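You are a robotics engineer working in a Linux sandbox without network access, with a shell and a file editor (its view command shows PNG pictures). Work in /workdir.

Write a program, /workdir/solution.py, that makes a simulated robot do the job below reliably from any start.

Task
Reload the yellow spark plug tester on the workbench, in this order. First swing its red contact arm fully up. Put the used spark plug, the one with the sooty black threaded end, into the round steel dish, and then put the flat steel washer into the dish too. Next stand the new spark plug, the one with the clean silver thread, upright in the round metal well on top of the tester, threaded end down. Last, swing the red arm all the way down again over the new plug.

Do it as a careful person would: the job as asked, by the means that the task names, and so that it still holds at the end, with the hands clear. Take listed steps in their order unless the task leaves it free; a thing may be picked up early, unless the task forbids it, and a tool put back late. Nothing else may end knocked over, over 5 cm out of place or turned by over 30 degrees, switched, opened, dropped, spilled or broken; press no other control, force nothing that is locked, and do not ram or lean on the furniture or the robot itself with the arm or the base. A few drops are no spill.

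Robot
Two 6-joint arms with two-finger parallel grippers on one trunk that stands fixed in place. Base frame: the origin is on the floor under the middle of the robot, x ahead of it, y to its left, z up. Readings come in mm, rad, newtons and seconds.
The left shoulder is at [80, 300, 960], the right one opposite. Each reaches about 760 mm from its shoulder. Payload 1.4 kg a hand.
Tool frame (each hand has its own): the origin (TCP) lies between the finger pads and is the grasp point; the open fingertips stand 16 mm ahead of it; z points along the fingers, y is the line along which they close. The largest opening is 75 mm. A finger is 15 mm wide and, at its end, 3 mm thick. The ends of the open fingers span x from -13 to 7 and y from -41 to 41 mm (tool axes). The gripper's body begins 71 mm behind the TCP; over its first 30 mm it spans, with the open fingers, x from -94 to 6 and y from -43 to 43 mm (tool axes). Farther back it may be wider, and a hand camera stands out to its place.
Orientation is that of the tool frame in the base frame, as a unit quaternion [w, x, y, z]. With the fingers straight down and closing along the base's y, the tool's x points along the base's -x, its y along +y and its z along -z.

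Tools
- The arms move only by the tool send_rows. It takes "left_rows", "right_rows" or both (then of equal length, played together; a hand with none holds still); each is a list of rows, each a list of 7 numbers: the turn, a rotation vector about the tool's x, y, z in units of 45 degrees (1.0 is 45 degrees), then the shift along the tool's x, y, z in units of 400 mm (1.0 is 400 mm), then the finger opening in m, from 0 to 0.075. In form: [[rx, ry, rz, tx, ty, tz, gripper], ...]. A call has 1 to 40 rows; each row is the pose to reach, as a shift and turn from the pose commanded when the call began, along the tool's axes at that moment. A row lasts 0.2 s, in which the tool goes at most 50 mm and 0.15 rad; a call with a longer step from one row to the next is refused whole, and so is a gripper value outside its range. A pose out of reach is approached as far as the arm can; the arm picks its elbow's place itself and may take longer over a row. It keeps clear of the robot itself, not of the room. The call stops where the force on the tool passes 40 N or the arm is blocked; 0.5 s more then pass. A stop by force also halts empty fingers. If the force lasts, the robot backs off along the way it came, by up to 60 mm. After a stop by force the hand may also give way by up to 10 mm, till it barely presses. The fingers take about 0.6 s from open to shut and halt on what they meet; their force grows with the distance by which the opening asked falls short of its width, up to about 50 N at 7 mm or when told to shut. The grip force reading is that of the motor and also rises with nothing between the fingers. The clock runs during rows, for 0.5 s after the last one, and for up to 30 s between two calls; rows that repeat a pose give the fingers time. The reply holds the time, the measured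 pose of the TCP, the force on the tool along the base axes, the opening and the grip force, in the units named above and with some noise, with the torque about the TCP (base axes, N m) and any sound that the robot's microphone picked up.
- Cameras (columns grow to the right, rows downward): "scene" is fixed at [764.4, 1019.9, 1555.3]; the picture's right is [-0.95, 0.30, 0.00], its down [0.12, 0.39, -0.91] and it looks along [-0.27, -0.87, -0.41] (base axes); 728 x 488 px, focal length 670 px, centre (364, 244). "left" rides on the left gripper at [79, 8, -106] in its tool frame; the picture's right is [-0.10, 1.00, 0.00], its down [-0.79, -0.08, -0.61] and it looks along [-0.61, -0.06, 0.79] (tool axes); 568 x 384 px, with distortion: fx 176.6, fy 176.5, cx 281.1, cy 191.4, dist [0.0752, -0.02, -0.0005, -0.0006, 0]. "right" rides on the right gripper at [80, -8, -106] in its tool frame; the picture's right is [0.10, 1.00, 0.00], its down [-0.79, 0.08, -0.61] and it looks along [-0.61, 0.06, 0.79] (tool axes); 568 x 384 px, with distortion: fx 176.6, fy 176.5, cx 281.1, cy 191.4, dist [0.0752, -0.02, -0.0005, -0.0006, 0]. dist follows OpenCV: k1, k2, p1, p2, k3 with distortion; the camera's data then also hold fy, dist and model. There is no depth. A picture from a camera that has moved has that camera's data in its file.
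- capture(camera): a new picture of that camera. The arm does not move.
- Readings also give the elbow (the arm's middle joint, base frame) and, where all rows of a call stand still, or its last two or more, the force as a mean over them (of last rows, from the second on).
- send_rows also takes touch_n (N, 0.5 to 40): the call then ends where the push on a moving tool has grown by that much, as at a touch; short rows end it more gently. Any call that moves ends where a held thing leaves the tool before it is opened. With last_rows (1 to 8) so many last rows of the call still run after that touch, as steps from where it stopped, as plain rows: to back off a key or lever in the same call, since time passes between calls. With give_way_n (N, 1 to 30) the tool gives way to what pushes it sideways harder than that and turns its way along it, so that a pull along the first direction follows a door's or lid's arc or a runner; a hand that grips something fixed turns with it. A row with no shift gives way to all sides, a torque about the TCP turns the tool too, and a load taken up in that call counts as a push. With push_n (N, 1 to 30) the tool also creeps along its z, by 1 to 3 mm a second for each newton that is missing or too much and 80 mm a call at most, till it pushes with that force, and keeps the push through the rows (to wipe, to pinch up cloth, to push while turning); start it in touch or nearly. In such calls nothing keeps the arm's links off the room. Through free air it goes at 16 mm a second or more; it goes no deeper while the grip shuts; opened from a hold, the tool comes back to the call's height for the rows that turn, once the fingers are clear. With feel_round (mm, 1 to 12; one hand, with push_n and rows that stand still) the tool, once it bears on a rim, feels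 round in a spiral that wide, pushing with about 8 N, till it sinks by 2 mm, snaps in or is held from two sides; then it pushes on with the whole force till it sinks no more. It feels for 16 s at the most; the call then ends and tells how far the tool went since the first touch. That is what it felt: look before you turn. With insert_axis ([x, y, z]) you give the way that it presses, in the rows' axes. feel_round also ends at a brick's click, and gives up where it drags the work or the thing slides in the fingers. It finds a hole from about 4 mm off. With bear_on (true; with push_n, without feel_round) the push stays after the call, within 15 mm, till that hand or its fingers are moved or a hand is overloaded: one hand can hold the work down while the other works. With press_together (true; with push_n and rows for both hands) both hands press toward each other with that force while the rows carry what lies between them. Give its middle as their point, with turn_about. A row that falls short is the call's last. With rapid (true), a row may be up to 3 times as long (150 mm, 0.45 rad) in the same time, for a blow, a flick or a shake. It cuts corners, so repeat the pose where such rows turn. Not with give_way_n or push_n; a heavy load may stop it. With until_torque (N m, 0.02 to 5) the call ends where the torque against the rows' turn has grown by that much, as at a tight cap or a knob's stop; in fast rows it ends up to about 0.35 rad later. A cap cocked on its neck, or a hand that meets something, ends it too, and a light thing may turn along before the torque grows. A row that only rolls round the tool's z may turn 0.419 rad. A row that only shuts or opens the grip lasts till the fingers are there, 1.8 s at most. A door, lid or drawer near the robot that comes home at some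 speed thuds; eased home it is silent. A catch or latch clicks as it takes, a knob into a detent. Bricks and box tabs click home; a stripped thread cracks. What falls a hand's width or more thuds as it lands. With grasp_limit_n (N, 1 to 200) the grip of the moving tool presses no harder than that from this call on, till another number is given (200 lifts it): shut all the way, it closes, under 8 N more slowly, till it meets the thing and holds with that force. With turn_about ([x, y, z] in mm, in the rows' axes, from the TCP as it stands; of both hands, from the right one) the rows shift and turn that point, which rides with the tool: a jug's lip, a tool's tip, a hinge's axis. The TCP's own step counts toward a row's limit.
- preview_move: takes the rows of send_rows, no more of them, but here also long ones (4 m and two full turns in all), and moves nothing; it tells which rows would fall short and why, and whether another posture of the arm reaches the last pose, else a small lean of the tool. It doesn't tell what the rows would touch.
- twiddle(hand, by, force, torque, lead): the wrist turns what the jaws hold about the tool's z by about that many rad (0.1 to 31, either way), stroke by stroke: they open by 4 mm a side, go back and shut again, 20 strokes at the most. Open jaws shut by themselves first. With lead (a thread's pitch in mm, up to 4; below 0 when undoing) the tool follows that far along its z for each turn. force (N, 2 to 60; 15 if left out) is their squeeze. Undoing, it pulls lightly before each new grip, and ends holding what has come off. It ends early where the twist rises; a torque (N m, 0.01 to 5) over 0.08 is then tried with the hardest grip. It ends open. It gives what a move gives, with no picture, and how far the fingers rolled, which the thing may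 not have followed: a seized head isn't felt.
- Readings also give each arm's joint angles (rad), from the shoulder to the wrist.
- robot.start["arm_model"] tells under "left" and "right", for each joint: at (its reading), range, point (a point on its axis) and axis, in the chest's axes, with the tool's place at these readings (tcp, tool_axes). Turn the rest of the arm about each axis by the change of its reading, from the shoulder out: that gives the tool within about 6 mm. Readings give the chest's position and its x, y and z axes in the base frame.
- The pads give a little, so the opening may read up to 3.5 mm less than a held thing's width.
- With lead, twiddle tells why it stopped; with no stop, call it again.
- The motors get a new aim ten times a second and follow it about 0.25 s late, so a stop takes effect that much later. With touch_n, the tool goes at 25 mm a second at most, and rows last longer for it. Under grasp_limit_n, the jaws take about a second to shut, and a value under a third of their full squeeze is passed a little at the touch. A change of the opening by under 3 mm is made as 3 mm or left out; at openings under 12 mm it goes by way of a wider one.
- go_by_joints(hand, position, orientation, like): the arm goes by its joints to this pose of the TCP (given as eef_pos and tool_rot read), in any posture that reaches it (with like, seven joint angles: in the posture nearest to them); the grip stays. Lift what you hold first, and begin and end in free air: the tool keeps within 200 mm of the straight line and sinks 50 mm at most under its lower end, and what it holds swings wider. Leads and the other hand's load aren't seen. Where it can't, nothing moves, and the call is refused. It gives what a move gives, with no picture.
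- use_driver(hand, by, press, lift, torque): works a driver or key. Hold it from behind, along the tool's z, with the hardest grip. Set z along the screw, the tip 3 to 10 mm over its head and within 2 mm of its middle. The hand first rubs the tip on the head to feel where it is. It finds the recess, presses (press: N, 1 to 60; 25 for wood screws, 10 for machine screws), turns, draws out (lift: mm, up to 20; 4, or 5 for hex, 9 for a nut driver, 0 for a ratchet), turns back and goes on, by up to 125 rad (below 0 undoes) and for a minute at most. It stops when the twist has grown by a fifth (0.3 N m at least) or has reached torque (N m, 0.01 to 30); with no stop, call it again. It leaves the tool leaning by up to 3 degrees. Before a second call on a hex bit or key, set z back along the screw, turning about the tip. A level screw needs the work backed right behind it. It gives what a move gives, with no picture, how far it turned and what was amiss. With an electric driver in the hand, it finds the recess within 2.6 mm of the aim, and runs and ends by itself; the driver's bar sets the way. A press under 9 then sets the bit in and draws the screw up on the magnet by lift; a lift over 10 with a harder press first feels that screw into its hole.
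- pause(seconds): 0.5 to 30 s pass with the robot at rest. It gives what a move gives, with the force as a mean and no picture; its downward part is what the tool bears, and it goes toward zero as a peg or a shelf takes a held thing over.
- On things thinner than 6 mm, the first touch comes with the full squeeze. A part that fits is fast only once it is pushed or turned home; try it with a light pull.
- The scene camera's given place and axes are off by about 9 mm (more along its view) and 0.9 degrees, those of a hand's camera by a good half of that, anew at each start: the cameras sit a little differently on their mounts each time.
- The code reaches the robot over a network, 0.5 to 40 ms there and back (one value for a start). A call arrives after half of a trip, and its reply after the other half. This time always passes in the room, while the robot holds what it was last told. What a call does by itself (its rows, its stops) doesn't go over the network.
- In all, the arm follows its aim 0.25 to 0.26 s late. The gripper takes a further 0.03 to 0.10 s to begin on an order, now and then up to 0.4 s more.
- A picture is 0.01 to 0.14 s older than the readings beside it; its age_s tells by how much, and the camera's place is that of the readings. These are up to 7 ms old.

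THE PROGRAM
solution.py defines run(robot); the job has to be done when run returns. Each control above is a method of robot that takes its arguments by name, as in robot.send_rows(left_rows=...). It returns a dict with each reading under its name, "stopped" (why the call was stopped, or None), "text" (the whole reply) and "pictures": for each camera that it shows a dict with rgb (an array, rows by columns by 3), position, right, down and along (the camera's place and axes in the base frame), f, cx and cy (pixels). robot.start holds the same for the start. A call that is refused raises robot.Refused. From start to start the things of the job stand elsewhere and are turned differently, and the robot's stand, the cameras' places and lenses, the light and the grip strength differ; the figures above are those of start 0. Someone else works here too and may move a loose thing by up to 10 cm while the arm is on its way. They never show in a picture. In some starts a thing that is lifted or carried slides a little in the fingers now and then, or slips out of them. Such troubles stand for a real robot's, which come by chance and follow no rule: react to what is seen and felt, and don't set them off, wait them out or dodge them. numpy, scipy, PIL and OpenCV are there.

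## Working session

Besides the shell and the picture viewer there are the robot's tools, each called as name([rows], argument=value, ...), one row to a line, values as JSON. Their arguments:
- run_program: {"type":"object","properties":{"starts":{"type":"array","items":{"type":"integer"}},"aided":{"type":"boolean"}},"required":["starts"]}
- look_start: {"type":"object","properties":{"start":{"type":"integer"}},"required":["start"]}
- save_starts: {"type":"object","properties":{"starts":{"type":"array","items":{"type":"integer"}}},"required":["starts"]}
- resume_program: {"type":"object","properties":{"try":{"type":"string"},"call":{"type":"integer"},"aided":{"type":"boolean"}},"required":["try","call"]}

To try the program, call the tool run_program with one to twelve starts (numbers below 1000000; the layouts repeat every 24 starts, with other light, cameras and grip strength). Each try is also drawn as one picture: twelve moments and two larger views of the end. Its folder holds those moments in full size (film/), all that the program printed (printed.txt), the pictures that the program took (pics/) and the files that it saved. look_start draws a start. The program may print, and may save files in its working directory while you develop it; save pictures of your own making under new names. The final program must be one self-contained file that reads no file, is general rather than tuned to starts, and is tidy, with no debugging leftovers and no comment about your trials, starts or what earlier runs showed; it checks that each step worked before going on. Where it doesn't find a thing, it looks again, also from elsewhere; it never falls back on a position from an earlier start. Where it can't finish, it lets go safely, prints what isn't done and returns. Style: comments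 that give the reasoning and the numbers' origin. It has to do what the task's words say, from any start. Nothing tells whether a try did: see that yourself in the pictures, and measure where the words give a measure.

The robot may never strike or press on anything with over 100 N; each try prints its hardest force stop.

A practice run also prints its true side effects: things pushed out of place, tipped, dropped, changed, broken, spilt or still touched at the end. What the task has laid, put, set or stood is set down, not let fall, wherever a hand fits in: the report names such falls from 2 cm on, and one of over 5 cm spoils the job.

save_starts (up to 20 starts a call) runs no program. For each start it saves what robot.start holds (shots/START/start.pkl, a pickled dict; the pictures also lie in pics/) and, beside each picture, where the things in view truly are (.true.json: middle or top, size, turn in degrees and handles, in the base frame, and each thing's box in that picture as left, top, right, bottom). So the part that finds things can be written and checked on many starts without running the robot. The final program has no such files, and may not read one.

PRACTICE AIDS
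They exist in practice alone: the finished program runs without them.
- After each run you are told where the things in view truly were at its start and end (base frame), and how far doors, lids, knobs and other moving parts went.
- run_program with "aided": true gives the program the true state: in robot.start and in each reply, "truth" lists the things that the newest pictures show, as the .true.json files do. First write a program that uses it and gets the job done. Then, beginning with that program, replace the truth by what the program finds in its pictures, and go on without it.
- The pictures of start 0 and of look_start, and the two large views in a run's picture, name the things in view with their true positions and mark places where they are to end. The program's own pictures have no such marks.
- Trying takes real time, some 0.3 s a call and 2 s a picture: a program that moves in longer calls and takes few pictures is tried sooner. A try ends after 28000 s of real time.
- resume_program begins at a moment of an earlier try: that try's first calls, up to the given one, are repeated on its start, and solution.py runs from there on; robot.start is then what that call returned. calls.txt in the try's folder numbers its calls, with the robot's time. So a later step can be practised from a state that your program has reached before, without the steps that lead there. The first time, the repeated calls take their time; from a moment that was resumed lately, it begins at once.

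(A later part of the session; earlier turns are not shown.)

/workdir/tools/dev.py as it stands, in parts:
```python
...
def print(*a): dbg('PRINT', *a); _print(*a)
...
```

```bash
cd /workdir && cat src/p2_view.py src/p4_things.py
```

```text
# ---- Pictures ----------------------------------------------------------------------------------
YELLOW, DARK = 0, 1     # layers of View.contrast


class View:
    """A picture with its camera's pose. Colours are taken relative to the bench's wood, which
    cancels the light and the camera's colour cast."""

    def __init__(self, picture, place, axes):
        self.rgb = np.asarray(picture["rgb"], np.float32)
        self.focal = np.array([picture["f"], picture.get("fy", picture["f"])])
        self.centre = np.array([picture["cx"], picture["cy"]]) - 0.5     # to pixel middles
        self.lens = np.array(picture.get("dist", np.zeros(5)), float)[:4]
        self.place, self.axes = place, axes
        self.unhidden = np.ones(self.rgb.shape[:2], np.uint8)

    def project(self, points, place=None, axes=None):
        local = (points - (self.place if place is None else place)) @ (
            self.axes if axes is None else axes)
        flat = local[..., :2] / np.maximum(local[..., 2:], 1e-3)
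        # The lens's polynomial folds back beyond the picture's corners, so it is held there.
        x, y = np.clip(flat[..., 0], -2, 2), np.clip(flat[..., 1], -2, 2)
        r2 = np.minimum(x * x + y * y, 4.3)
        k1, k2, p1, p2 = self.lens
        skew = np.stack([2 * p1 * x * y + p2 * (r2 + 2 * x * x),
                         2 * p2 * x * y + p1 * (r2 + 2 * y * y)], -1)
        return self.centre + self.focal * (times(1 + k1 * r2 + k2 * r2 * r2, flat) + skew)

    def pixel_size(self, point):
        return norm(point - self.place) / self.focal[0]

    def without(self, bodies):
        """This view less what convex bodies hide, each given by its corners."""
        view = copy.copy(self)
        view.unhidden = self.unhidden.copy()
        for corners in bodies:
            if ((corners - self.place) @ self.axes[:, 2]).min() > 0:
                hull = cv2.convexHull(self.project(corners).round().astype(np.int32))
                cv2.fillConvexPoly(view.unhidden, hull, 0)
                cv2.polylines(view.unhidden, [hull], True, 0, 3)
        return view

    def shows(self, pixels):
        return (sample(self.unhidden, pixels) > 0) & self.in_frame(pixels)

    def in_frame(self, pixels, margin=4):
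        return ((pixels > margin) & (pixels < np.array(self.rgb.shape[1::-1]) - margin)).all(-1)

    def wood_colour(self, known):
        """Median colour of the bench within the arms' reach, most of which is bare. Once the
        colour is roughly known, only what resembles it counts."""
        pixels = self.project(level_grid((600, 0), (100, 330), 8, BENCH))
        colours = sample(self.rgb, pixels)[self.shows(pixels)] + 0.5
        warmth = np.log(colours[:, 0] / colours[:, 2])
        if known is None:
            return np.median(colours[warmth < 1.1], axis=0)     # the yellow paint has 1.5
        alike = ((np.abs(warmth - np.log(known[0] / known[2])) < 0.16)
                 & (np.abs(np.log(colours[:, 1] / known[1])) < 0.5))
        return np.median(colours[alike], axis=0) if alike.sum() > 200 else known

    def develop(self, wood):
        red, green, blue = cv2.split(cv2.GaussianBlur(self.rgb / wood, (0, 0), 0.6))
        self.contrast = np.dstack([red - blue, -red])
        self.light = np.log((red + green + blue) / 3 + 0.05)
        # Greyness is 0 for wood, also in knots and shadows, 0.18 for steel and ceramic and -0.5
        # for the tester's paint. Redness is 0.1 for that paint and 0.5 for the lever.
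        self.grey = (blue - red) / (blue + red + 0.04)
        self.red = (red - green) / (red + green + 0.1)
        self.neutral = np.clip(self.grey / 0.11 - 0.2, 0, 1)


def sample(image, pixels):
    """The image's values at these pixels; 0 outside of it."""
    flat = np.clip(pixels.reshape(-1, 2), -9, 9999).astype(np.float32)
    rows = np.pad(flat, ((0, -len(flat) % 1024), (0, 0))).reshape(-1, 1024, 2)
    values = cv2.remap(image, rows, None, cv2.INTER_LINEAR)
    return values.reshape((-1,) + image.shape[2:])[:len(flat)].reshape(
        pixels.shape[:-1] + image.shape[2:])


class Outline:
    """Points on a body's edges, each with the edge's direction, the way out of the body and
    the contrast layer that falls on that way."""

    def __init__(self):
        self.points, self.along, self.out = (np.zeros((0, 3)) for _ in range(3))
        self.layer = np.zeros(0, int)

    def add_line(self, a, b, count, out, layer):
        a, b = np.asarray(a, float), np.asarray(b, float)
        self.points = np.r_[self.points, a + times((np.arange(count) + 0.5) / count, b - a)]
        self.along = np.r_[self.along, np.tile(unit(b - a), (count, 1))]
        self.out = np.r_[self.out, np.tile(out, (count, 1))]
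        self.layer = np.r_[self.layer, [layer] * count]

    def add_box(self, middle, half, rounding, eye, counts, layer):
        """The silhouette of a box with rounded edges; counts are the points per x, y, z edge."""
        inner = EYE * (half - rounding)
        for i in np.flatnonzero(counts):
            for one, other in zip(*combinations([1, -1], [1, -1])):
                u, v = one * inner[i - 1], other * inner[i - 2]
                for out in grazing(middle + u + v, EYE[i], rounding, eye):
                    if out @ u >= 0 and out @ v >= 0:
                        on = middle + u + v + rounding * out
                        self.add_line(on - inner[i], on + inner[i], counts[i], out, layer)

    def moved(self, place, axes):
        self.points = place + self.points @ axes.T
        self.along, self.out = self.along @ axes.T, self.out @ axes.T
        return self

    def drawn(self, view, place=None, axes=None):
        """Pixels of the points and the outward normals of their edges in the picture."""
        pixels, along, out = view.project(
            np.stack([self.points, self.points + self.along, self.points + self.out]), place, axes)
        normals = unit(along - pixels)[:, ::-1] * [1, -1]
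        return pixels, times(np.sign(((out - pixels) * normals).sum(1)), normals)


def grazing(point, axis, radius, eye):
    """The two normals of a cylinder at which the eye's rays graze it."""
    towards = eye - point - axis * ((eye - point) @ axis)
    cosine = min(radius / max(norm(towards), 1e-6), 0.99)
    side = np.sqrt(1 - cosine ** 2) * np.cross(axis, unit(towards))
    return cosine * unit(towards) + side, cosine * unit(towards) - side


def find_edges(view, pixels, normals, layer, reach):
    """Offset (px) along each normal to the steepest fall of its layer, and the size of that."""
    steps = np.arange(-reach - 1.5, reach + 1.6, 0.5)
    lines = pixels[:, None] + steps[:, None] * normals[:, None]
    each = np.arange(len(pixels))
    across = (normals[:, ::-1] * [1, -1])[:, None]
    profile = sum(sample(view.contrast, lines + k * across)[each, :, layer] for k in (-1, 0, 1))
    fall, steps = (profile[:, :-4] - profile[:, 4:]) / 3, steps[3:-3]
    before, here, after = fall[:, :-2], fall[:, 1:-1], fall[:, 2:]
    peaks = here * (here >= before) * (here >= after) * np.exp(-0.5 * (steps / reach) ** 2)
    best = peaks.argmax(1)
    before, here, after = before[each, best], here[each, best], after[each, best]
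    between = np.clip((after - before) / np.maximum(2 * here - before - after, 1e-6), -1, 1)
    return steps[best] + between / 4, here


def pose_change(place, axes, from_place, from_axes):
    """Shift and turn (6 numbers, in the outer frame) that lead from one pose to another."""
    return np.concatenate([place - from_place, turn_vector(axes @ flip(from_axes))], -1)


def search_camera(view, outline, place, axes, span, rolls):
    """Coarse camera pose: of a grid, span mm each way, the one with most contrast on the edges."""
    smooth = cv2.GaussianBlur(view.contrast, (0, 0), 2)
    slopes = [cv2.Sobel(smooth, -1, *order) / 8 for order in ((1, 0), (0, 1))]
    normals = outline.drawn(view, place, axes)[1]
    ahead = unit(outline.points.mean(0) - place)
    side = unit(np.cross(ahead, UP))
    a, b, c = combinations(np.linspace(-1, 1, 23), np.linspace(-1, 1, 23), [-0.4, 0, 0.4])
    places = place + span * (times(a, side) + times(b, np.cross(ahead, side)) + times(c, ahead))
    each = np.arange(len(normals))
    found = []
    for rolled in turn(times(rolls, ahead)) @ axes:
        pixels = view.project(outline.points, places[:, None], rolled)
        fall = -sum(sample(slope, pixels)[:, each, outline.layer] * normals[:, k]
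                    for k, slope in enumerate(slopes))
        scores = np.clip(fall, 0, 0.06).sum(1)
        found.append((scores.max(), places[scores.argmax()], rolled))
    return max(found, key=lambda f: f[0])[1:]


def fit_camera(view, outline_from, guess, prior, spread, usable):
    """Refine a camera pose so that an outline lies on the picture's edges. prior is the pose
    expected, spread its covariance. Gives the pose, what the edges alone tell about it (matrix
    and vector of the normal equations) and the number and share of the points that fit."""
    place, axes = guess
    firmness = np.linalg.inv(spread)
    for reach in (6, 4, 3, 2, 2, 2):
        outline = outline_from(place)
        pixels, normals = outline.drawn(view, place, axes)
        offsets, falls = find_edges(view, pixels, normals, outline.layer, reach)
        offsets += np.where(outline.layer == YELLOW, 0.19, -0.08)   # blur shifts the edges so
        counted = usable(pixels)
        nudged = [view.project(outline.points, place + 1e-4 * e, axes) for e in EYE]
        nudged += [view.project(outline.points, place, turn(1e-4 * e) @ axes) for e in EYE]
        slopes = ((np.array(nudged) - pixels) * normals).sum(-1) * counted / 1e-4
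        pull, step = firmness @ pose_change(place, axes, *prior), np.zeros(6)
        for _ in range(4):
            misses = (offsets - step @ slopes) / (0.3 * reach)
            weights = counted * np.clip((falls - 0.06) / 0.12, 0, 1) / (1 + misses ** 2) ** 2
            # Edges scatter by 0.15 px, but neighbours err alike, so each counts as 0.5 px.
            weighted = slopes * weights / 0.5 ** 2
            matrix, vector = weighted @ slopes.T, weighted @ offsets
            step = np.linalg.solve(matrix + firmness, vector - pull)
        place, axes = place + step[:3], turn(step[3:]) @ axes
    fitting = weights.sum()
    return (place, axes, matrix, vector - matrix @ step), fitting, fitting / max(counted.sum(), 1)


def finger_outline(opening):
    """The fingers' edges that the hand's camera sees against the background."""
    outline = Outline()
    for side in (1, -1):
        outer = np.c_[6 + 0.0045 * (16 - FINGER_Z), side * (opening / 2 + FINGER_THICK), FINGER_Z]
        x, z = PAD[3:].T
        back = np.c_[x, side * (opening / 2 + 0.46 - 0.049 * z), z]     # the pads toe in a little
        for edge, out in ((outer, side), (back, -side)):
            for a, b in zip(edge, edge[1:]):
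                outline.add_line(a, b, 3, out * EYE[1], DARK)
        tip = np.array([6, side * (opening / 2 + 1), 15.5])
        outline.add_line(tip - 0.1 * EYE[1], tip + 0.1 * EYE[1], 3, unit([1, 0, 1]), DARK)
    return outline


def hand_shadows(opening):
    """Corners of convex bodies that cover the gripper in its own camera's picture."""
    half = opening / 2
    bodies = [[(x, y, z) for x in (-94, 8) for y in (-46, 46) for z in (-58, -100)],
              [(x, y, z) for x in (-60, -12) for y in (-32, 32) for z in (-90, -150)]]
    stations = [(16, -3, 2.7), (-12, -31, 7.7), (-42, -62, 21), (-64, -94, 27)]  # z, back, thick
    for side in (1, -1):
        for pair in zip(stations, stations[1:]):
            bodies.append([(x, side * y, z) for z, back, thick in pair
                           for x, y in ((6.5, half), (6.5, half + thick), (back, half))])
    return [np.array(body, float) for body in bodies]


def hand_spheres(opening):
    """Spheres (x, y, z, radius) that stand for the hand when its way is planned."""
    half = opening / 2
    finger = [(5, 1.4, 14.8, 1.5), (-1.5, 1.4, 14.8, 1.5), (4, 2.3, 6, 2.5), (-11, 2.3, 5, 2.5),
              (3, 3.3, -4, 3.5), (-21, 3, -5, 3.5), (2, 5, -15, 5), (-29, 4, -17, 5),
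              (0, 8, -28, 8), (-42, 6, -33, 7), (-3, 14, -47, 13), (-45, 14, -52, 12),
              (-84, 12, -56, 11)]
    spheres = [(x, side * (half + y), z, r) for x, y, z, r in finger for side in (1, -1)]
    spheres += [(x, y, -72, 14) for x in (-83, -44, -5) for y in (-33, 0, 33)]      # body
    spheres += [(-44, 0, -105, 31), (-44, 0, -140, 31), (-44, 0, -180, 40), (-105, 0, -166, 40)]
    spheres += [(25, 0, -119, 10), (55, 0, -117, 12), (85, 0, -114, 22)]            # camera
    return np.array(spheres, float)


# ---- The things on the bench -------------------------------------------------------------------
class Tester:
    def __init__(self, place, yaw):
        self.place, self.yaw, self.axes = place, yaw, turn(yaw * UP)
        self.lever = LEVER_DOWN

    def world(self, local):
        return self.place + local @ self.axes.T

    def local(self, points):
        return (points - self.place) @ self.axes

    def outline(self, eye):
        eye = self.local(eye)
        outline = Outline()
        outline.add_box(CASE * UP, CASE, CASE_ROUNDING, eye, (24, 18, 12), YELLOW)
        # Only the post's upper part: the well or a plug may hide the rest.
        outline.add_box(POST_MIDDLE + 7 * UP, POST - 22 * UP, 1.0, eye, (0, 0, 8), DARK)
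        (x0, x1), y, (z0, z1) = DISPLAY_X, DISPLAY_Y, DISPLAY_Z
        if unit(eye - [(x0 + x1) / 2, y, z1])[1] < -0.25:
            for x, z, sign in ((x0, z0, -1), (x1, z1, 1)):
                outline.add_line((x0 + 1, y, z), (x1 - 1, y, z), 14, sign * UP, DARK)
                outline.add_line((x, y, z0 + 1), (x, y, z1 - 1), 6, sign * EYE[0], DARK)
        return outline.moved(self.place, self.axes)

    def on_lever(self, angle, along=KNOB_ALONG, above=KNOB_ABOVE):
        """A point that rides on the lever; by default the middle of its knob."""
        sine, cosine = np.sin(angle), np.cos(angle)
        return self.world(HINGE + times(above * sine - along * cosine, EYE[1])
                          + times(above * cosine + along * sine, UP))

    def covers(self, points, margin=0.0):
        return (np.abs(self.local(points)[..., :2]) < CASE[:2] + margin).all(-1)

    def bodies(self):
        """Corners of the case, the post, the well and the lever."""
        well = [circle(WELL + height * UP, UP, WELL_RADIUS) for height in (0, WELL_DEPTH)]
        lever = [box_corners(point, KNOB_RADIUS) for point in self.lever_line()]
        return [self.world(box_corners(CASE * UP, CASE)), self.world(box_corners(POST_MIDDLE, POST)),
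                self.world(np.vstack(well)), np.vstack(lever)]

    def lever_line(self):
        return self.on_lever(self.lever, np.array([0, KNOB_ALONG, KNOB_ALONG]),
                             np.array([0, 0, KNOB_ABOVE + 2]))

    def lever_in(self, view):
        """The lever's angle in a picture: where its bar and knob fall on red. None if unseen."""
        angles = np.arange(-20, 131) * DEG
        pixels = view.project(self.on_lever(angles[:, None], np.array([25, 35, 45, 55, 62, 66]),
                                            np.array([0, 0, 0, 0, 0, KNOB_ABOVE])))
        red = (np.clip(sample(view.red, pixels) / 0.15 - 1.3, 0, 1) * view.shows(pixels)).mean(1)
        if red.max() < 0.55:
            return None
        return np.average(angles, weights=np.maximum(red - 0.7 * red.max(), 0))

    def case_distance(self, points):
        return box_distance(np.abs(self.local(points) - CASE * UP) - CASE)

    def fittings_distance(self, points):
        """Distance from the post, the well and the test key."""
        local = self.local(points)
        distance = box_distance(np.abs(local - POST_MIDDLE) - POST - 4 * EYE[0])   # hinge pin
        for top, radius in ((WELL + WELL_DEPTH * UP, WELL_RADIUS), (KEY, KEY_RADIUS)):
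            off = local - top
            distance = np.minimum(distance, box_distance(
                np.stack([norm(off[..., :2]) - radius, off[..., 2]], -1)))
        return distance

    def lever_distance(self, points):
        hinge, end, top = self.lever_line()
        return np.minimum(rod_distance(points, hinge, end),
                          rod_distance(points, end, top)) - KNOB_RADIUS


def find_tester(view, spread, known):
    """The tester as a picture shows it, or None. spread is the covariance of the camera's pose;
    known is the tester as it stood before, if at all."""
    yellow = ((view.grey < -0.3) & (view.red < 0.3) & (view.light > -1.4)).astype(np.float32)
    grid = level_grid((650, 0), (250, 500), 5, BENCH + CASE[2])
    pixels = view.project(grid)
    blob = cv2.GaussianBlur(sample(yellow, pixels) * view.shows(pixels), (0, 0), 9)
    if blob.max() < 0.35:
        return None
    pose = view.place, view.axes

    def fitted(place, yaw):
        # Fitting moves the camera; turning the tester is the same as circling round it.
        circling = np.r_[np.cross(UP, view.place - place), UP] * 10 * DEG
        loose = spread + np.diag([400, 400, 0, 0, 0, 0]) + np.outer(circling, circling)
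        tester = Tester(place, yaw)
        guess = search_camera(view, tester.outline(view.place), *pose, 30, [0])
        fit, count, share = fit_camera(view, tester.outline, guess, pose, loose, view.shows)
        back = view.axes @ fit[1].T
        place = view.place + back @ (place - fit[0])
        return count, share, Tester(np.r_[place[:2], BENCH], yaw + turn_vector(back)[2])

    if known:
        count, share, tester = max((fitted(known.place, known.yaw + extra * DEG)
                                    for extra in (0, -8, 8)), key=lambda fit: fit[0])
        if count > 45 and share > 0.5:
            return tester
    middle = grid[np.unravel_index(blob.argmax(), blob.shape)] - CASE[2] * UP
    count, _, tester = max((fitted(middle, yaw) for yaw in np.arange(0, 360, 15) * DEG),
                           key=lambda fit: fit[0])
    return tester if count > 65 else None   # a wrong turn lacks the display's and post's points
```

```bash
cd /workdir && cat src/p5_loose.py; cat tools/dev.py tools/show.py tools/vlib.py tools/build.sh tools/ed.py
```

```text
def climb(score, start, steps):
    """Pattern search for the highest score; gives the best numbers and their score."""
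    offsets = np.r_[[0 * start], np.diag(steps), -np.diag(steps)]
    halvings = 0
    while halvings < 5:
        trials = start + offsets / 2 ** halvings
        scores = score(trials)
        halvings += scores.max() < scores[0] + 1e-3
        start = trials[scores.argmax()]
    return start, scores.max()


def summits(grid, scores, count):
    """The grid's points at the highest local maxima of the scores."""
    scores = scores.astype(np.float32)
    tops = (scores >= cv2.dilate(scores, np.ones((5, 5)))) & (scores > 0.15)
    return grid[tops][np.argsort(-scores[tops])[:count]]


def mean_of(values, weights, unseen=0.0):
    """Weighted mean that tends to `unseen` where there is hardly any weight."""
    return ((values * weights).sum(-1) + 2 * unseen) / (weights.sum(-1) + 2)


def plug_cover(eye, rays, middles, axes):
    """Draw plugs: how far (mm) each ray passes inside each section's silhouette, and how much
    of its pixel that section takes, both shaped (section, plug, ray)."""
    cosine = np.clip(axes @ rays.T, -0.995, 0.995)
    sine = np.sqrt(1 - cosine ** 2)
    off = eye - middles
    aside = np.abs(np.cross(axes, off) @ rays.T) / sine
    station = ((off * axes).sum(1)[:, None] - cosine * (off @ rays.T)) / sine ** 2
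    cosine, sine, aside, station = np.array([cosine, sine, aside, station], np.float32)
    depths = []
    for start, end, radius in PLUG_SECTIONS:
        cap = np.sqrt(np.maximum(radius ** 2 - aside ** 2, 0)) * np.abs(cosine)
        depths.append(np.minimum(radius - aside,
                                 np.minimum(station - start, end - station) * sine + cap))
    depths = np.array(depths)
    cover = np.clip(0.5 + depths / 1.5, 0, 0.999)
    # The sections nearer to the eye hide the others.
    through = np.where(cosine > 0, np.cumprod(1 - cover, 0), np.cumprod(1 - cover[::-1], 0)[::-1])
    return depths, cover * through / (1 - cover)


def edge_field(images):
    """Gradients as squared complex numbers, so that an edge's direction counts but not which of
    its sides is the lighter."""
    first, second = np.gradient(images, axis=(-2, -1))
    return ((first + 1j * second) ** 2).reshape(images.shape[:-2] + (-1,))


class Patch:
    """The part of a picture round a point, in which drawn plugs are compared with it."""
    SIZE = 64       # samples each way, 1.5 mm apart

    def __init__(self, view, middle):
        ahead = unit(middle - view.place)
        side = unit(np.cross(ahead, view.axes[:, 1]))
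        a, b = combinations(*[1.5 * (np.arange(self.SIZE) - self.SIZE / 2)] * 2)
        points = middle + times(a, side) + times(b, np.cross(ahead, side))
        pixels = view.project(points)
        self.eye, self.rays = view.place, unit(points - view.place)
        self.shown = view.shows(pixels) & view.in_frame(pixels)
        self.neutral, self.light = sample(view.neutral, pixels), sample(view.light, pixels)
        layers = np.array([self.light, 2.5 * sample(view.grey, pixels)])
        edges = edge_field(layers.reshape(2, self.SIZE, -1))
        self.edges = edges.sum(0) / (np.abs(edges).sum(0) + 0.06 ** 2)   # wood grain stays below

    def match(self, middles, axes):
        """0 to 2: neutral colour within the silhouette only, and edges where they belong."""
        depths, cover = plug_cover(self.eye, self.rays, middles, axes)
        whole, ceramic = cover.sum(0), cover[1] + cover[2]
        around = np.clip(3 + depths.max(0) / 1.5, 0, 1) - whole
        edges = edge_field(np.reshape([whole, ceramic], (2, -1, self.SIZE, self.SIZE))).sum(0)
        edges *= self.shown
        return (mean_of(self.neutral, whole * self.shown)
                - mean_of(self.neutral, around * self.shown, 1)
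                + (edges @ self.edges.conj()).real / (np.abs(edges).sum(-1) + 5))

    def details(self, middle, axis):
        """For each section of a plug, the share that is in sight and its light."""
        cover = plug_cover(self.eye, self.rays, middle[None], axis[None])[1][:, 0]
        return mean_of(self.shown, cover), mean_of(self.light, cover ** 4 * self.shown)


def ring_contrast(view, middles, radius_on, radius_off):
    """Fall of neutral colour from one level circle to another, at 24 bearings, and which of
    them are in sight."""
    spokes = heading(np.arange(24) * 15 * DEG)
    on, off = (view.project(middles[..., None, :] + r * spokes) for r in (radius_on, radius_off))
    return sample(view.neutral, on) - sample(view.neutral, off), view.shows(on) & view.shows(off)


def grip_axes(lean, side):
    """A grip's frame in the tool's: x along a plug towards its thread, y across the fingers and
    z down onto what it lies on. Side 1 has the thread on the camera's side; a positive lean
    lowers the camera."""
    return turn(lean * EYE[1]) * [side, side, 1]


def pad_in(grip):
    """Points round the pad: their x in a grip's frame, and their z, 0 at the lowest one."""
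    steps = np.linspace(0, len(PAD) - 1, 400)
    points = np.array([np.interp(steps, range(len(PAD)), column) for column in PAD.T]).T
    return (points @ grip[::2, ::2]).T


def tip_depth(axes, opening):
    """How far below the TCP the lower fingertip ends."""
    return ((-axes[..., 2, ::2] @ PAD[1:].T).max(-1)
            + np.abs(axes[..., 2, 1]) * (opening / 2 + TIP_THICK))


class Thing:
    """A loose thing that is round about an axis and made of cylinders (from, to, radius)."""
    sections = ()
    height = 0.0        # of its middle above what it lies on
    grid_step = 2.5     # of the search for it
    least_match = 0.0
    weight = 0.0

    def __init__(self, name):
        self.name, self.place, self.axis = name, None, UP
        self.known = False      # whether place and axis can still be relied on

    def rims(self, place, axis):
        return np.vstack([circle(place + station * axis, axis, radius)
                          for *stations, radius in self.sections for station in stations])

    def distance(self, points):
        along = (points - self.place) @ self.axis
        aside = norm(points - self.place - times(along, self.axis))
        return np.min([np.hypot(np.maximum(aside - radius, 0), along - np.clip(along, start, end))
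                       for start, end, radius in self.sections], 0)

    def match(self, view, middles):
        raise NotImplementedError

    def candidates(self, view, grid, allowed):
        """Where on the grid's level a picture may show it: score, middle and axis of each."""
        scores = np.zeros(grid.shape[:2])
        allowed = allowed & view.in_frame(view.project(grid))
        if allowed.any():
            scores[allowed] = self.match(view, grid[allowed])
        for start in summits(grid, scores, 3):
            middle, score = climb(lambda trials: self.match(view, trials), start,
                                  self.grid_step * np.array([0.5, 0.5, 0]))
            yield score, middle, UP


class Dish(Thing):
    sections = ((-DISH_HEIGHT, 0.0, DISH_RADIUS),)
    height, grid_step, least_match = DISH_HEIGHT, 6, 0.4

    def match(self, view, middles):
        total = 0
        for band in (2, 8):     # the narrow band makes the match sharp, the wide one leads to it
            fall, shown = ring_contrast(view, middles, DISH_RADIUS - band, DISH_RADIUS + band)
            total += (fall * shown).sum(-1) / np.maximum(shown.sum(-1), 14) / 2
        return total

    def distance(self, points):
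        profile = np.stack([norm((points - self.place)[..., :2]), points[..., 2]], -1)
        middle, corner, rim = np.array([[0, DISH_FLOOR - 2], [DISH_FLOOR_RADIUS, DISH_FLOOR - 2],
                                        [DISH_RADIUS - 1, self.place[2]]])
        wall = np.minimum(rod_distance(profile, corner, rim),
                          rod_distance(profile, rim * [1, 0], rim))
        return np.minimum(rod_distance(profile, middle, corner), wall) - 2

    def covers(self, points, margin=0.0):
        return norm((points - self.place)[..., :2]) < DISH_RADIUS + margin


class Washer(Thing):
    sections = ((-WASHER_THICK / 2, WASHER_THICK / 2, WASHER_RADIUS),)
    height, least_match = WASHER_THICK / 2, 0.45
    width, opening, squeeze = 2 * WASHER_RADIUS, 40.0, 20
    # Steep fingers have more of their tips beside the thin rim.
    grips = [(grip_axes(lean * DEG, 1), (lean / 20) ** 2) for lean in range(0, 50, 5)]

    def match(self, view, middles):
        outer, shown = ring_contrast(view, middles, WASHER_RADIUS - 2, WASHER_RADIUS + 3)
        inner = ring_contrast(view, middles, WASHER_HOLE + 2, WASHER_HOLE - 3)[0]
        sharp = ring_contrast(view, middles, WASHER_RADIUS - 0.5, WASHER_RADIUS + 1.5)[0]
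        return ((0.8 * np.minimum(outer, 1.5 * inner) + 0.2 * sharp) * shown).mean(-1)

    def seat(self, grip, axes):
        """Its middle in the tool frame, with the pads' lowest part on its diameter."""
        along, down = pad_in(grip)
        beside = along[down > down.max() - self.height]
        return grip @ [(beside.min() + beside.max()) / 2, 0, down.max() - self.height]


class Plug(Thing):
    sections = PLUG_SECTIONS
    height, least_match, weight = PLUG_LYING, 0.85, 0.45
    width, opening, squeeze = 2 * CERAMIC[2], 44.0, 40
    # The pad's sloping back edge leaves less room on the ceramic when it faces the hexagon.
    grips = [(grip_axes(lean * DEG, side), ((lean + 10) / 35) ** 2 + (side < 0))
             for lean in range(-25, 50, 5) for side in (1, -1)]

    def __init__(self, name, sooty):
        super().__init__(name)
        self.sooty, self.twin = sooty, None

    def seat(self, grip, axes):
        """Its middle in the tool frame when the fingers, at these tool axes, reach down to what
        it lies on and take the ceramic 3 mm short of the hexagon."""
        along, down = pad_in(grip)
        sine = np.minimum(np.abs(axes[..., 2, 1]), 0.9)
        depth = down.max() - (self.height - sine * (self.width / 2 + TIP_THICK)) / np.sqrt(
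            1 - sine ** 2)
        beside = down > depth[..., None] - np.sqrt(HEXAGON[2] ** 2 - CERAMIC[2] ** 2)
        middle = np.where(beside, along, -np.inf).max(-1) + 3 - HEXAGON[0]
        return times(middle, grip[:, 0]) + times(depth, grip[:, 2])

    def candidates(self, view, grid, allowed):
        def pose(trials):
            return trials * [1, 1, 0] + grid[0, 0] * UP, heading(trials[..., 2])

        pixels = view.project(grid)
        neutral = sample(view.neutral, pixels) * view.shows(pixels)
        spots = cv2.GaussianBlur(neutral, (0, 0), 2) - 1.6 * cv2.GaussianBlur(neutral, (0, 0), 10)
        yaws, shifts = combinations(np.arange(0, 360, 20) * DEG, [-14, -4, 6, 16])
        for spot in summits(grid, spots * allowed, 4):
            patch = Patch(view, spot)
            trials = spot * [1, 1, 0] + times(shifts, heading(yaws)) + times(yaws, UP)
            scores = patch.match(*pose(trials))
            if scores.max() < 0.4:
                continue
            # Which end is which, and where it ends, shows only once the axis fits closely.
            best, _ = climb(lambda t: patch.match(*pose(t)), trials[scores.argmax()], [3, 3, 0.12])
            slides, flips = combinations(np.arange(-24, 25, 2), [0, np.pi])
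            trials = best + times(slides, heading(best[2])) + times(flips, UP)
            best, score = climb(lambda t: patch.match(*pose(t)),
                                trials[patch.match(*pose(trials)).argmax()], [1.5, 1.5, 0.06])
            shown, light = patch.details(*pose(best))
            soot = light[2] - light[5]
            if score > 0.7: dbg('  plug?', score, pose(best)[0], best[2] / DEG, 'shown', shown, 'ceramic', light[2], 'soot', soot)  # DBG
            if self.known and norm(pose(best)[0] - self.place) < 25:
                is_this = True
            elif shown[5] > 0.6:
                is_this = (soot > 0.8) == self.sooty
            else:
                is_this = self.twin.known
            if is_this and shown[2:4].min() > 0.5 and light[2] > -0.6:
                yield score, *pose(best)




# ---- development wrapper
import pickle as _pickle, time as _time
np.set_printoptions(precision=1, suppress=True, linewidth=220)
_NAMES = {'dish': 'parts dish', 'washer': 'washer', 'used plug': 'sooty spark plug', 'new plug': 'new spark plug'}
class _Log:
    def __init__(s, robot):
        s.r = robot; s.start = robot.start; s.Refused = robot.Refused; s.n = 0
        s.truth = {}; s.note(robot.start); s.views = []; s.job = None
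    def note(s, r):
        for e in r.get('truth') or []: s.truth[e['name']] = e
    def mine(s, job, name):
        t = s.truth.get('spark plug tester'); e = s.truth.get(name)
        if not t or not e or not job.tester: return None
        return job.tester.world(Tester(np.r_[t['centre'][:2], 900.], t['yaw'] * DEG).local(np.array(e['centre'])))
    def off(s, job, thing, place):
        p = s.mine(job, _NAMES[thing.name])
        return '' if p is None or place is None else f"{place - p} (tilt {s.truth[_NAMES[thing.name]].get('tilt')})"
    def __getattr__(s, name):
        def call(**kw):
            r = getattr(s.r, name)(**kw); s.n += 1; s.note(r); s.last = r
            if r.get('stopped'): dbg('STOPPED', r['stopped'])
            for l in r['text'].split('\n'):
                if 'heard' in l: dbg('SOUND', l)
            return r
        return call
_lines = []; LOG = None
def dbg(*a):
    _lines.append(f'[{LOG.n if LOG else 0}] ' + ' '.join(f'{v:.2f}' if isinstance(v, (float, np.floating)) else ' '.join(str(v).split()) if isinstance(v, np.ndarray) else str(v) for v in a))
_print = print
def print(*a): dbg('PRINT', *a); _print(*a)
_look = Bench.look
def _logged_look(self, arm, **kw):
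    v = _look(self, arm, **kw)
    pic = dict(LOG.last['pictures'][arm.name])
    LOG.views.append(dict(n=LOG.n, hand=arm.name, pic=pic, place=v.place, axes=v.axes, unhidden=v.unhidden, wood=arm.wood,
        tester=self.tester and (self.tester.place, turn_vector(self.tester.axes)[2]), lever=self.tester and self.tester.lever, truth=copy.deepcopy(LOG.truth),
        mine={k: LOG.mine(self, n) for k, n in _NAMES.items()}, things={t.name: (t.place, t.axis, t.known) for t in self.things},
        arms={a.name: (a.pose, a.opening, a.held and a.held.name, a.hold) for a in self.arms}))
    return v
Bench.look = _logged_look
_run = run
def run(robot):
    global LOG
    LOG = _Log(robot); t = _time.process_time(); del _lines[:]
    try: _run(LOG)
    finally:
        dbg('cpu', _time.process_time() - t)
        _pickle.dump(LOG.views, open('views.pkl', 'wb')); open('dbg.txt', 'w').write('\n'.join(_lines) + '\n')
exec(open('/workdir/tools/vlib.py').read())
V=load(sys.argv[1]); ns=[int(a) for a in sys.argv[2:]]
sheet([full(V[n]) for n in ns], 2 if len(ns) in (2,4) else min(3,len(ns)))
import sys,pickle,json,glob,time
exec(''.join(open(f).read() for f in sorted(glob.glob('/workdir/src/p[1-9]*.py'))))
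np.set_printoptions(precision=1, suppress=True, linewidth=200)
def dbg(*a): pass
def mk(d):
    v=View(d['pic'],d['place'],d['axes']); v.unhidden=d['unhidden'].copy(); v.develop(d['wood']); return v
def crop(v,p,half=45,out=130,layers=('rgb','neutral','light'),draw=None):
    c=v.project(np.array(p,float)); h=half/v.pixel_size(np.array(p,float))*1.15
    xs=np.linspace(-h,h,out); px=np.stack(np.meshgrid(c[0]+xs,c[1]+xs),-1); r=[]
    for l in layers:
        im=sample(getattr(v,l),px)
        if l=='light': im=(im+2)/2.6
        if l!='rgb': im=np.dstack([im*255]*3); im[...,0]=np.where(v.shows(px),im[...,0],120)
        im=np.clip(im,0,255).astype(np.uint8)[...,::-1].copy()
        if draw is not None and l==layers[0]:
            for q in (v.project(draw)-c+h)/(2*h)*(out-1): cv2.circle(im,(int(round(q[0])),int(round(q[1]))),0,(0,255,0),-1)
        r.append(im)
    return np.hstack(r)
def sheet(ims,cols,fn='view/a.png'):
    while len(ims)%cols: ims.append(ims[0]*0)
    cv2.imwrite(fn,np.vstack([np.hstack(ims[i:i+cols]) for i in range(0,len(ims),cols)]))
def load(run): return {d['n']: d for d in pickle.load(open(glob.glob(f'/workdir/runs/{run}*')[0]+'/views.pkl','rb'))}
def full(d, scale=1.0):
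    im=np.ascontiguousarray(np.asarray(d['pic']['rgb'])[...,::-1]); im=np.clip(im*(150/d['wood'][0]),0,255).astype(np.uint8)
    cs=cv2.findContours(1-d['unhidden'],cv2.RETR_LIST,cv2.CHAIN_APPROX_SIMPLE)[0]; cv2.drawContours(im,cs,-1,(255,255,0),1)
    im=np.ascontiguousarray(im[::-1,::-1]); cv2.putText(im,f"{d['n']} {d['hand']}",(5,20),0,0.6,(0,255,0),2)
    return cv2.resize(im,None,fx=scale,fy=scale,interpolation=cv2.INTER_AREA)
#!/bin/sh
cd /workdir
if [ "$1" = final ]; then cat src/p[1-9]*.py | grep -v '# DBG$' > solution.py; else cat src/p[1-9]*.py tools/dev.py > solution.py; fi
python3 -c "import solution"
import glob
class F:
    def __init__(s,n): s.fn=glob.glob(f'/workdir/src/p{n}*.py')[0]; s.s=open(s.fn).read()
    def rep(s,a,b):
        assert s.s.count(a)==1,(s.s.count(a),a); s.s=s.s.replace(a,b); open(s.fn,'w').write(s.s); return s
    def span(s,a,b,new):
        i=s.s.index(a); j=len(s.s) if b is None else s.s.index(b,i+1); s.s=s.s[:i]+new+s.s[j:]; open(s.fn,'w').write(s.s); return s
```

```bash
cd /workdir && cat src/p6_bench.py
```

```text
# ---- Seeing the bench and moving over it -------------------------------------------------------
MAP_MIDDLE, MAP_HALF, MAP_STEP = np.array([620, 0]), np.array([260, 560]), 5
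# Poses of the left hand (x, y, z; azimuth, tilt, roll in degrees), mirrored for the right one.
# From the survey's, the wrist sees the middle of the bench at well different joint angles.
SURVEY = [(420, 220, 1110, -20, 30, 0), (480, 160, 1030, -20, 22, -25),
          (500, 180, 1070, -35, 35, 40), (470, 270, 1090, -10, 28, 0)]
PARKED = (320, 330, 1060, 0, 20, 0)


def mirrored(arm, pose):
    x, y, z, azimuth, tilt, roll = np.array(pose) * [1, arm.side, 1, arm.side, 1, arm.side]
    return np.array([x, y, z], float), tool_axes(azimuth * DEG, tilt * DEG, roll * DEG)


class Bench:
    """What is known of the workplace, how to find out more, and moves that keep clear of it."""

    def __init__(self, robot):
        self.robot = robot
        self.arms = Arm(robot, "left"), Arm(robot, "right")
        self.tester = None
        self.dish, self.washer = Dish("dish"), Washer("washer")
        self.used_plug, self.new_plug = Plug("used plug", True), Plug("new plug", False)
        self.used_plug.twin, self.new_plug.twin = self.new_plug, self.used_plug
        self.things = self.dish, self.new_plug, self.used_plug, self.washer
        self.bare_room = self.clutter_room = None       # maps, in mm from their borders
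        self.random = np.random.default_rng(0)

    def other(self, arm):
        return self.arms[arm is self.arms[0]]

    def nearer_arm(self, point):
        return self.arms[int(point[1] < 0)]

    # -- Looking
    def look(self, arm, touched=False):
        """Take a picture, calibrate the arm with it and give it without the hands' parts."""
        picture = self.robot.capture(camera=arm.name)["pictures"][arm.name]
        whole = View(picture, None, None)

        def without_hands():
            whole.place, whole.axes = arm.camera_pose(arm.links, arm.errors)
            return whole.without([hand.pose[0] + body @ hand.pose[1].T for hand in self.arms
                                  for body in hand_shadows(hand.opening)])

        arm.wood = without_hands().wood_colour(arm.wood)
        whole.develop(arm.wood)
        if not arm.held and arm.opening > 25 and sum(at is None for at, _ in arm.sightings) < 5:
            self.sight(arm, whole, None, lambda eye: finger_outline(arm.opening))
        view = without_hands().without(self.bodies_of(self.things))
        if touched or not self.tester:
            self.locate_tester(arm, view)
        if self.tester and self.sight(arm, view, arm.links, self.tester.outline) is False:
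            self.locate_tester(arm, view)
        return without_hands()

    def locate_tester(self, arm, view):
        """Find the tester for the first time, or with a calibrated arm after it may have slid."""
        old = self.tester
        if old and sum(at is not None for at, _ in arm.sightings) < 3:
            return
        new = find_tester(view, arm.camera_spread(arm.links)[1], old)
        corners = box_corners(0, CASE)
        dbg('find_tester', new and new.place, new and new.yaw / DEG, new and old and norm(new.world(corners) - old.world(corners)).max())  # DBG
        if new and (not old or norm(new.world(corners) - old.world(corners)).max() > 2):
            new.lever = old.lever if old else LEVER_DOWN
            self.tester = new

    @staticmethod
    def sight(arm, view, joints, outline_from):
        """Fit a known outline in a picture and learn from it. Tells whether it fitted, or None
        if too little of it should be in sight to say."""
        pose, spread = arm.camera_spread(joints)
        outline = outline_from(pose[0])
        expected = view.shows(view.project(outline.points, *pose)).sum()
        if expected < 40:
            return None
        at_outline = np.c_[EYE, np.cross(EYE, outline.points.mean(0) - pose[0]).T]
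        doubt = np.sqrt(np.linalg.eigvalsh(at_outline @ spread @ at_outline.T)[-1])
        guess = pose
        if doubt > 2.5:
            rolls = [0] if doubt < 8 else [-0.07, 0, 0.07]
            guess = search_camera(view, outline, *pose, min(3 * doubt, 60), rolls)
        fit, count, share = fit_camera(view, outline_from, guess, pose, spread, view.shows)
        change = pose_change(*fit[:2], *pose)
        if joints is not None: dbg('  sight', arm.name, 'n', int(count), share, 'chi', change @ np.linalg.solve(spread, change), at_outline @ change)  # DBG
        if count > 25 and share > 0.4 and change @ np.linalg.solve(spread, change) < 40:
            arm.learn(joints, fit)
            return True
        return False if expected > 75 else None

    @staticmethod
    def bodies_of(things):
        return [thing.rims(thing.place, thing.axis) for thing in things if thing.known]

    def best_in(self, view, thing, near=None):
        """The best match for a thing in a picture, on any level where it may lie: score, middle
        and axis. With near, only the surroundings of that point are searched."""
        case, *fittings = self.tester.bodies()
        view = view.without(fittings + self.bodies_of(set(self.things[1:]) - {thing}))
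        levels = [(BENCH, [case] + self.bodies_of({self.dish} - {thing}),
                   lambda grid: ~self.tester.covers(grid))]
        if thing is not self.dish:
            levels.append((CASE_TOP, [], self.tester.covers))
        area = (MAP_MIDDLE, MAP_HALF - 60) if near is None else (near, (40, 40))
        found = [(0.0, None, None)]
        for height, in_front, allowed in levels:
            grid = level_grid(*area, thing.grid_step, height + thing.height)
            # From afar and at a flat angle, too much looks alike.
            close = (norm(grid - view.place) < 480) & (unit(view.place - grid)[..., 2] > 0.35)
            found += thing.candidates(view.without(in_front), grid, allowed(grid) & close)
        return max(found, key=lambda match: match[0])

    def spot(self, thing, views):
        """Look for a thing in these pictures, first where it was, and take over what is found."""
        for near in ([thing.place, None] if thing.known else [None]):
            score, place, axis = max((self.best_in(view, thing, near) for view in views),
                                     key=lambda match: match[0])
            dbg('  spot', thing.name, score, place, 'off', LOG.off(self, thing, place))  # DBG
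            if score > thing.least_match:
                thing.place, thing.axis, thing.known = place, axis, True
                return True
        return False

    def watch(self, arm, target, direction, radius):
        """Look at a ball round the target from as near as is safe and about this direction."""
        count = 4000
        aside = np.arctan2(*(target - arm.foot)[1::-1])
        axes = tool_axes(*self.random.uniform([aside - 1, 0, -1], [aside + 1, 1.3, 1], (count, 3)).T)
        ways = unit(unit(direction) + self.random.normal(0, 0.3, (count, 3)))
        distances = self.random.uniform(140, 380, count)
        mount = arm.camera_pose(None, arm.errors)
        places = target + times(distances, ways) - axes @ mount[0]
        own = View(self.robot.start["pictures"][arm.name], *mount).without(hand_shadows(OPEN))
        ball = target + radius * np.r_[EYE, -EYE, [0 * UP]]
        unseen = (~own.shows(own.project((ball - places[:, None]) @ axes))).sum(1)
        off_centre = 1 + (apply(axes, mount[1][:, 2]) * ways).sum(1)
        costs = distances / 60 + 12 * (1 - ways @ unit(direction)) + 1.5 * unseen + 4 * off_centre
        usable = joint_room(arm.joints_for(places, axes)) > 0.06
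        usable[usable] = self.clearance(arm, places[usable], axes[usable], OPEN) > 35
        if not usable.any():
            raise Failed(f"the {arm.name} hand finds no place to look from")
        best = np.where(usable, costs, np.inf).argmin()
        dbg('watch', arm.name, 'd', distances[best], 'way', ways[best], 'unseen', unseen[best])  # DBG
        self.travel(arm, places[best], axes[best], OPEN)
        return self.look(arm)

    def find(self, thing):
        """Search for a thing: round its last place from several sides, then all over the bench."""
        thing.known = False
        looks = [] if thing.place is None else [(thing.place, side) for side in (0, 1, -1)]
        looks += [(self.tester.place + [x, y, 0], 0) for x in (-50, 70)
                  for y in (0, -150, 150, -320, 320)]
        for place, side in looks:
            arm = self.nearer_arm(place + 100 * side * EYE[1])
            target = np.r_[place[:2], CASE_TOP if self.tester.covers(place) else BENCH]
            try:
                self.park(self.other(arm))
                if self.spot(thing, [self.watch(arm, target, [-0.6, 0.6 * side, 1], 50)]):
                    return
            except Failed as trouble:
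                print(f"While looking for the {thing.name}: {trouble}.")
        raise Failed(f"the {thing.name} isn't to be seen")

    def survey(self):
        """Calibrate both arms on the tester and find everything once."""
        for arm in self.arms:       # the hands start in front of the bench, lower than its top
            place, axes = arm.pose
            arm.go_straight(np.r_[place[:2] - [20, 0], BENCH + 110], tool_axes(0, 8 * DEG), 30)
        views = []
        for arm in self.arms:
            for pose, opening in zip(SURVEY, (30, OPEN, 30, 50)):
                self.travel(arm, *mirrored(arm, pose), opening)
                views.append(self.look(arm))
            self.park(arm)
        if self.tester is None:
            raise Failed("the tester isn't to be seen")
        angles = [angle for angle in map(self.tester.lever_in, views) if angle is not None]
        self.tester.lever = np.median(angles or [LEVER_DOWN])
        dbg('lever', np.array(angles) / DEG)  # DBG
        for thing in self.things:
            self.spot(thing, views)
        self.map_bench(views)

    def map_bench(self, views):
        """Map the bare wood. What lies beyond it and is neither tester nor dish is clutter."""
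        grid = level_grid(MAP_MIDDLE, MAP_HALF, MAP_STEP, BENCH)
        seen, bare = np.zeros((2,) + grid.shape[:2], np.uint8)
        for view in views:
            pixels = view.project(grid)
            shown = view.without(self.tester.bodies() + self.bodies_of([self.dish])).shows(pixels)
            seen |= shown
            bare |= (shown & (np.abs(sample(view.grey, pixels)) < 0.085)
                     & (sample(view.light, pixels) > -0.7))
        # Closing wipes out small things and marks, opening the fringes of the tester and dish.
        bare = cv2.morphologyEx(bare, cv2.MORPH_OPEN, np.ones((3, 3)))
        bare = cv2.morphologyEx(bare, cv2.MORPH_CLOSE, np.ones((9, 9)))
        bare[:int(np.median(bare.argmax(0)))] = 0   # the edge is straight; a drawer is wood too
        clutter = cv2.morphologyEx(seen & (1 - bare) & np.maximum.accumulate(bare),
                                   cv2.MORPH_OPEN, np.ones((7, 7)))
        self.bare_room, self.clutter_room = (
            np.minimum(cv2.distanceTransform(area, cv2.DIST_L2, 5), 100) * MAP_STEP
            for area in (bare, 1 - clutter))
        cv2.imwrite('map.png', np.dstack([bare, seen, clutter])[::-1, ::-1] * 200)  # DBG

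    @staticmethod
    def on_map(values, points):
        cells = np.round((points[..., :2] - MAP_MIDDLE + MAP_HALF) / MAP_STEP).astype(int)
        cells = np.clip(cells, 0, np.array(values.shape) - 1)
        return values[cells[..., 0], cells[..., 1]]

    # -- Keeping clear
    def distance(self, points, ignored):
        """Distance from all that is known, but for the ignored things, arms or "lever"."""
        distances = [points[..., 2] - BENCH]
        distances += [thing.distance(points) for thing in self.things
                      if thing.known and thing not in ignored]
        if self.tester:
            distances += [self.tester.case_distance(points), self.tester.fittings_distance(points)]
            if "lever" not in ignored:
                distances.append(self.tester.lever_distance(points))
        if self.clutter_room is not None:   # its height is unknown, and its parts may overhang
            distances.append(self.on_map(self.clutter_room, points) - 15)
        for arm in self.arms:
            if arm not in ignored:
                place, axes = arm.pose
                ends = place + np.array([[0, 0, 0], [-44, 0, -90], [-60, 0, -190], [85, 0, -114]]
                                        ) @ axes.T
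                distances += [rod_distance(points, ends[1], ends[i]) - radius
                              for i, radius in ((0, arm.opening / 2 + 10), (2, 62), (3, 22))]
        return np.min(distances, 0)

    def clearance(self, arm, places, axes, opening, ignored=()):
        """Least room round the hand and what it holds, at each of these poses."""
        spheres = hand_spheres(opening)
        spheres[:, 3] += 0.04 * (15 - spheres[:, 2])    # the wrist may give by two degrees
        if arm.held and arm.held not in ignored:
            spheres = np.r_[spheres, np.pad(arm.held.rims(*arm.hold)[::3], ((0, 0), (0, 1)))]
        points = places[..., None, :] + spheres[:, :3] @ flip(axes)
        return (self.distance(points, (arm, arm.held, *ignored)) - spheres[:, 3]).min(-1)

    def travel(self, arm, place, axes, opening=None):
        """Go to a pose through free air, straight in joint angles or else by two corners."""
        start, goal = arm.aim, arm.joints_for(place, axes)
        if joint_room(goal) < -0.02:
            raise Failed(f"a pose is out of the {arm.name} arm's reach")
        widest = max(arm.opening, opening or 0)

        def rate(corners):
            shares = np.linspace(0, 1, 12)[:, None]
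            joints = corners[:, :-1, None] + shares * np.diff(corners, axis=1)[:, :, None]
            places, turns = arm.pose_at(joints.reshape(len(corners), -1, 6))
            room = self.clearance(arm, places, turns, widest)
            costs = (np.maximum(25 - room, 0) ** 2).mean(1) + norm(np.diff(places, axis=1)).sum(1) / 8
            if arm.held:    # should it slip, it is to land on the bench, not in front of it
                costs += places[:, [0, -1], 0].min(1) - places[..., 0].min(1)
            return costs, room.min(1) - np.minimum(room[:, [0, -1]].min(1), 20)

        corners = np.linspace(start, goal, 4)[None]
        costs, spare = rate(corners)
        if spare[0] < -1:
            shares = self.random.uniform([0, 0.5], [0.5, 1], (400, 2))
            places, turns = arm.pose_at(start + times(shares, goal - start))
            detour = self.random.uniform([-110, -90, 0], [30, 90, 110], (400, 2, 3))
            nod = turn(times(self.random.uniform(-0.5, 0.1, (400, 1)), EYE[1]))
            between = arm.joints_for(places + detour * self.random.uniform(0.2, 1, (400, 1, 1)),
                                     nod @ turns)
            between = between[joint_room(between).min(1) > 0][:150]
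            corners = np.repeat(corners, len(between) + 1, axis=0)
            corners[1:, 1:3] = between
            costs, spare = rate(corners)
        best = (costs - 20 * spare).argmin()
        dbg('travel', arm.name, place, 'ways', len(corners), 'spare', spare[best])  # DBG
        if spare[best] < -12:
            raise Failed(f"the {arm.name} hand finds no free way")
        path = []
        for a, b in zip(corners[best], corners[best][1:]):
            count = rows_for(pose_change(*forward(b), *forward(a)), 18 if arm.held else 28, 0.1)
            path += list(np.linspace(a, b, count + 1)[1:])
        arm.follow(path[:-1] + list(goal + times([0.45, 0.15, 0], path[-2] - goal)), opening)

    def park(self, arm):
        place, axes = mirrored(arm, PARKED)
        if norm(arm.pose[0] - place) > 30:
            self.travel(arm, place, axes)
```

```bash
cd /workdir && grep -v "sight\|plug?\|travel" runs/012_start3/dbg.txt; ls runs/012_start3 runs/012_start3/film; tail -5 runs/012_start3/calls.txt | cut -c1-400; python3 tools/show.py 012 32 40
```

```text
[4] find_tester [588.1 10.7 900. ] 240.21 None
[20] lever [-1. -0.6 -0.7 -1.4 -3.6 -3.4 -3.9 -3.5]
[20]   spot dish 0.83 [ 639.2 -233. 941. ] off [ 0.2 -0.8 20. ] (tilt 0)
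[20]   spot new plug 1.12 [601.7 191.7 910.5] off [-1.7  1.   0.5] (tilt 90)
[20]   spot used plug 1.22 [580.3 30.5 970.5] off [ 1.3 -0.1  0.5] (tilt 90)
[20]   spot washer 0.98 [ 487.1 -196.7 901.4] off [-0.7 -0.   0.4] (tilt 0)
[20] knob left 65.00 75.00 0.14
[20] knob right 80.00 85.00 0.10
[26] knob grip 13.70 [1.6 0.1 3.6]
[27] SOUND heard: thud
[27] swung 13.70 [0.3 0.1 3.5]
[32] find_tester [587.7 11.6 900. ] 240.48 1.46
[32] lever seen None 110.00
[32] plan used plug first 1.01 last 0.25 direct 4.25 relayed 11.17
[32] take used plug right grip 25.00 1.00
[32] pose right cost 2.26 [573.6 34.8 979.5] z [ 5.7 3.9 -7.2] lean -37.50 room 0.15
[34]   spot used plug 1.04 [579.2 30.6 970.5] off [ 0.2 -0.   0.5] (tilt 90)
[38]   down 0.70 1.16 [ 0.7 1.7 -0. ]
[39]   down 1.40 -0.02 [ 0.6 1.9 -0.2]
[40]   spot used plug 0.00 None off 
[40]   spot used plug 0.61 [456.4 25.1 910.5] off [-122.6   -5.5  -59.5] (tilt 90)
[41] STOPPED stopped in row 14 (right hand): the held thing left the tool; the commanded pose is now the measured one
[41] FAILED the right arm stopped: stopped in row 14 (right hand): the held thing left the tool; the commanded pose is now the measured one
[41] cpu 20.01
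runs/012_start3:
calls.txt
dbg.txt
film
film.png
map.png
pics
printed.txt
solution.py
views.pkl

runs/012_start3/film:
00_0s.png
01_6s.png
02_15s.png
03_26s.png
04_35s.png
05_55s.png
06_62s.png
07_70s.png
08_78s.png
09_94s.png
10_101s.png
11_101s.png
37 93.6 s send_rows
38 94.8 s send_rows
39 95.8 s send_rows
40 95.9 s capture
41 100.5 s send_rows
```

View /workdir/view/a.png

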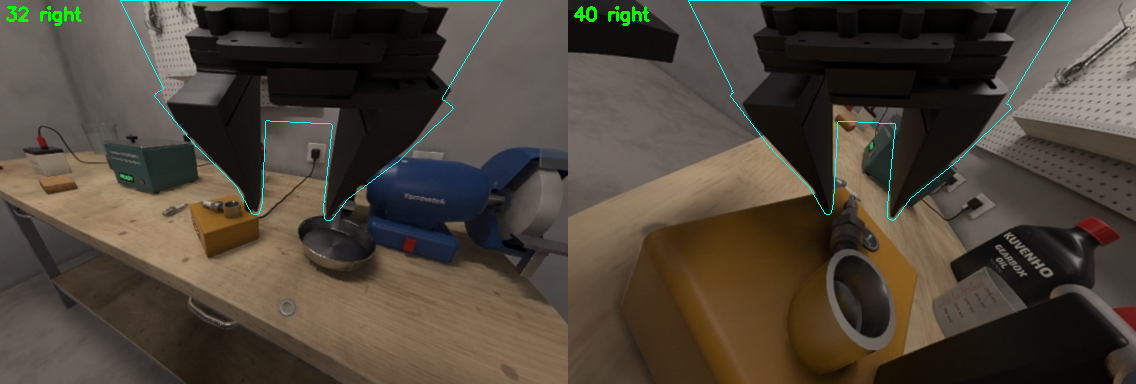

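```bash
cd /workdir && python3 -c "
import cv2,numpy as np
a=cv2.imread('runs/012_start3/film/09_94s.png'); b=cv2.imread('runs/012_start3/film/11_101s.png'); print(a.shape,b.shape)
f=cv2.imread('runs/012_start3/film.png'); print(f.shape)
cv2.imwrite('view/a.png', cv2.resize(f[f.shape[0]*55//100:],None,fx=0.7,fy=0.7,interpolation=cv2.INTER_AREA))
"
```

```text
(400, 640, 3) (400, 640, 3)
(1000, 1280, 3)
```

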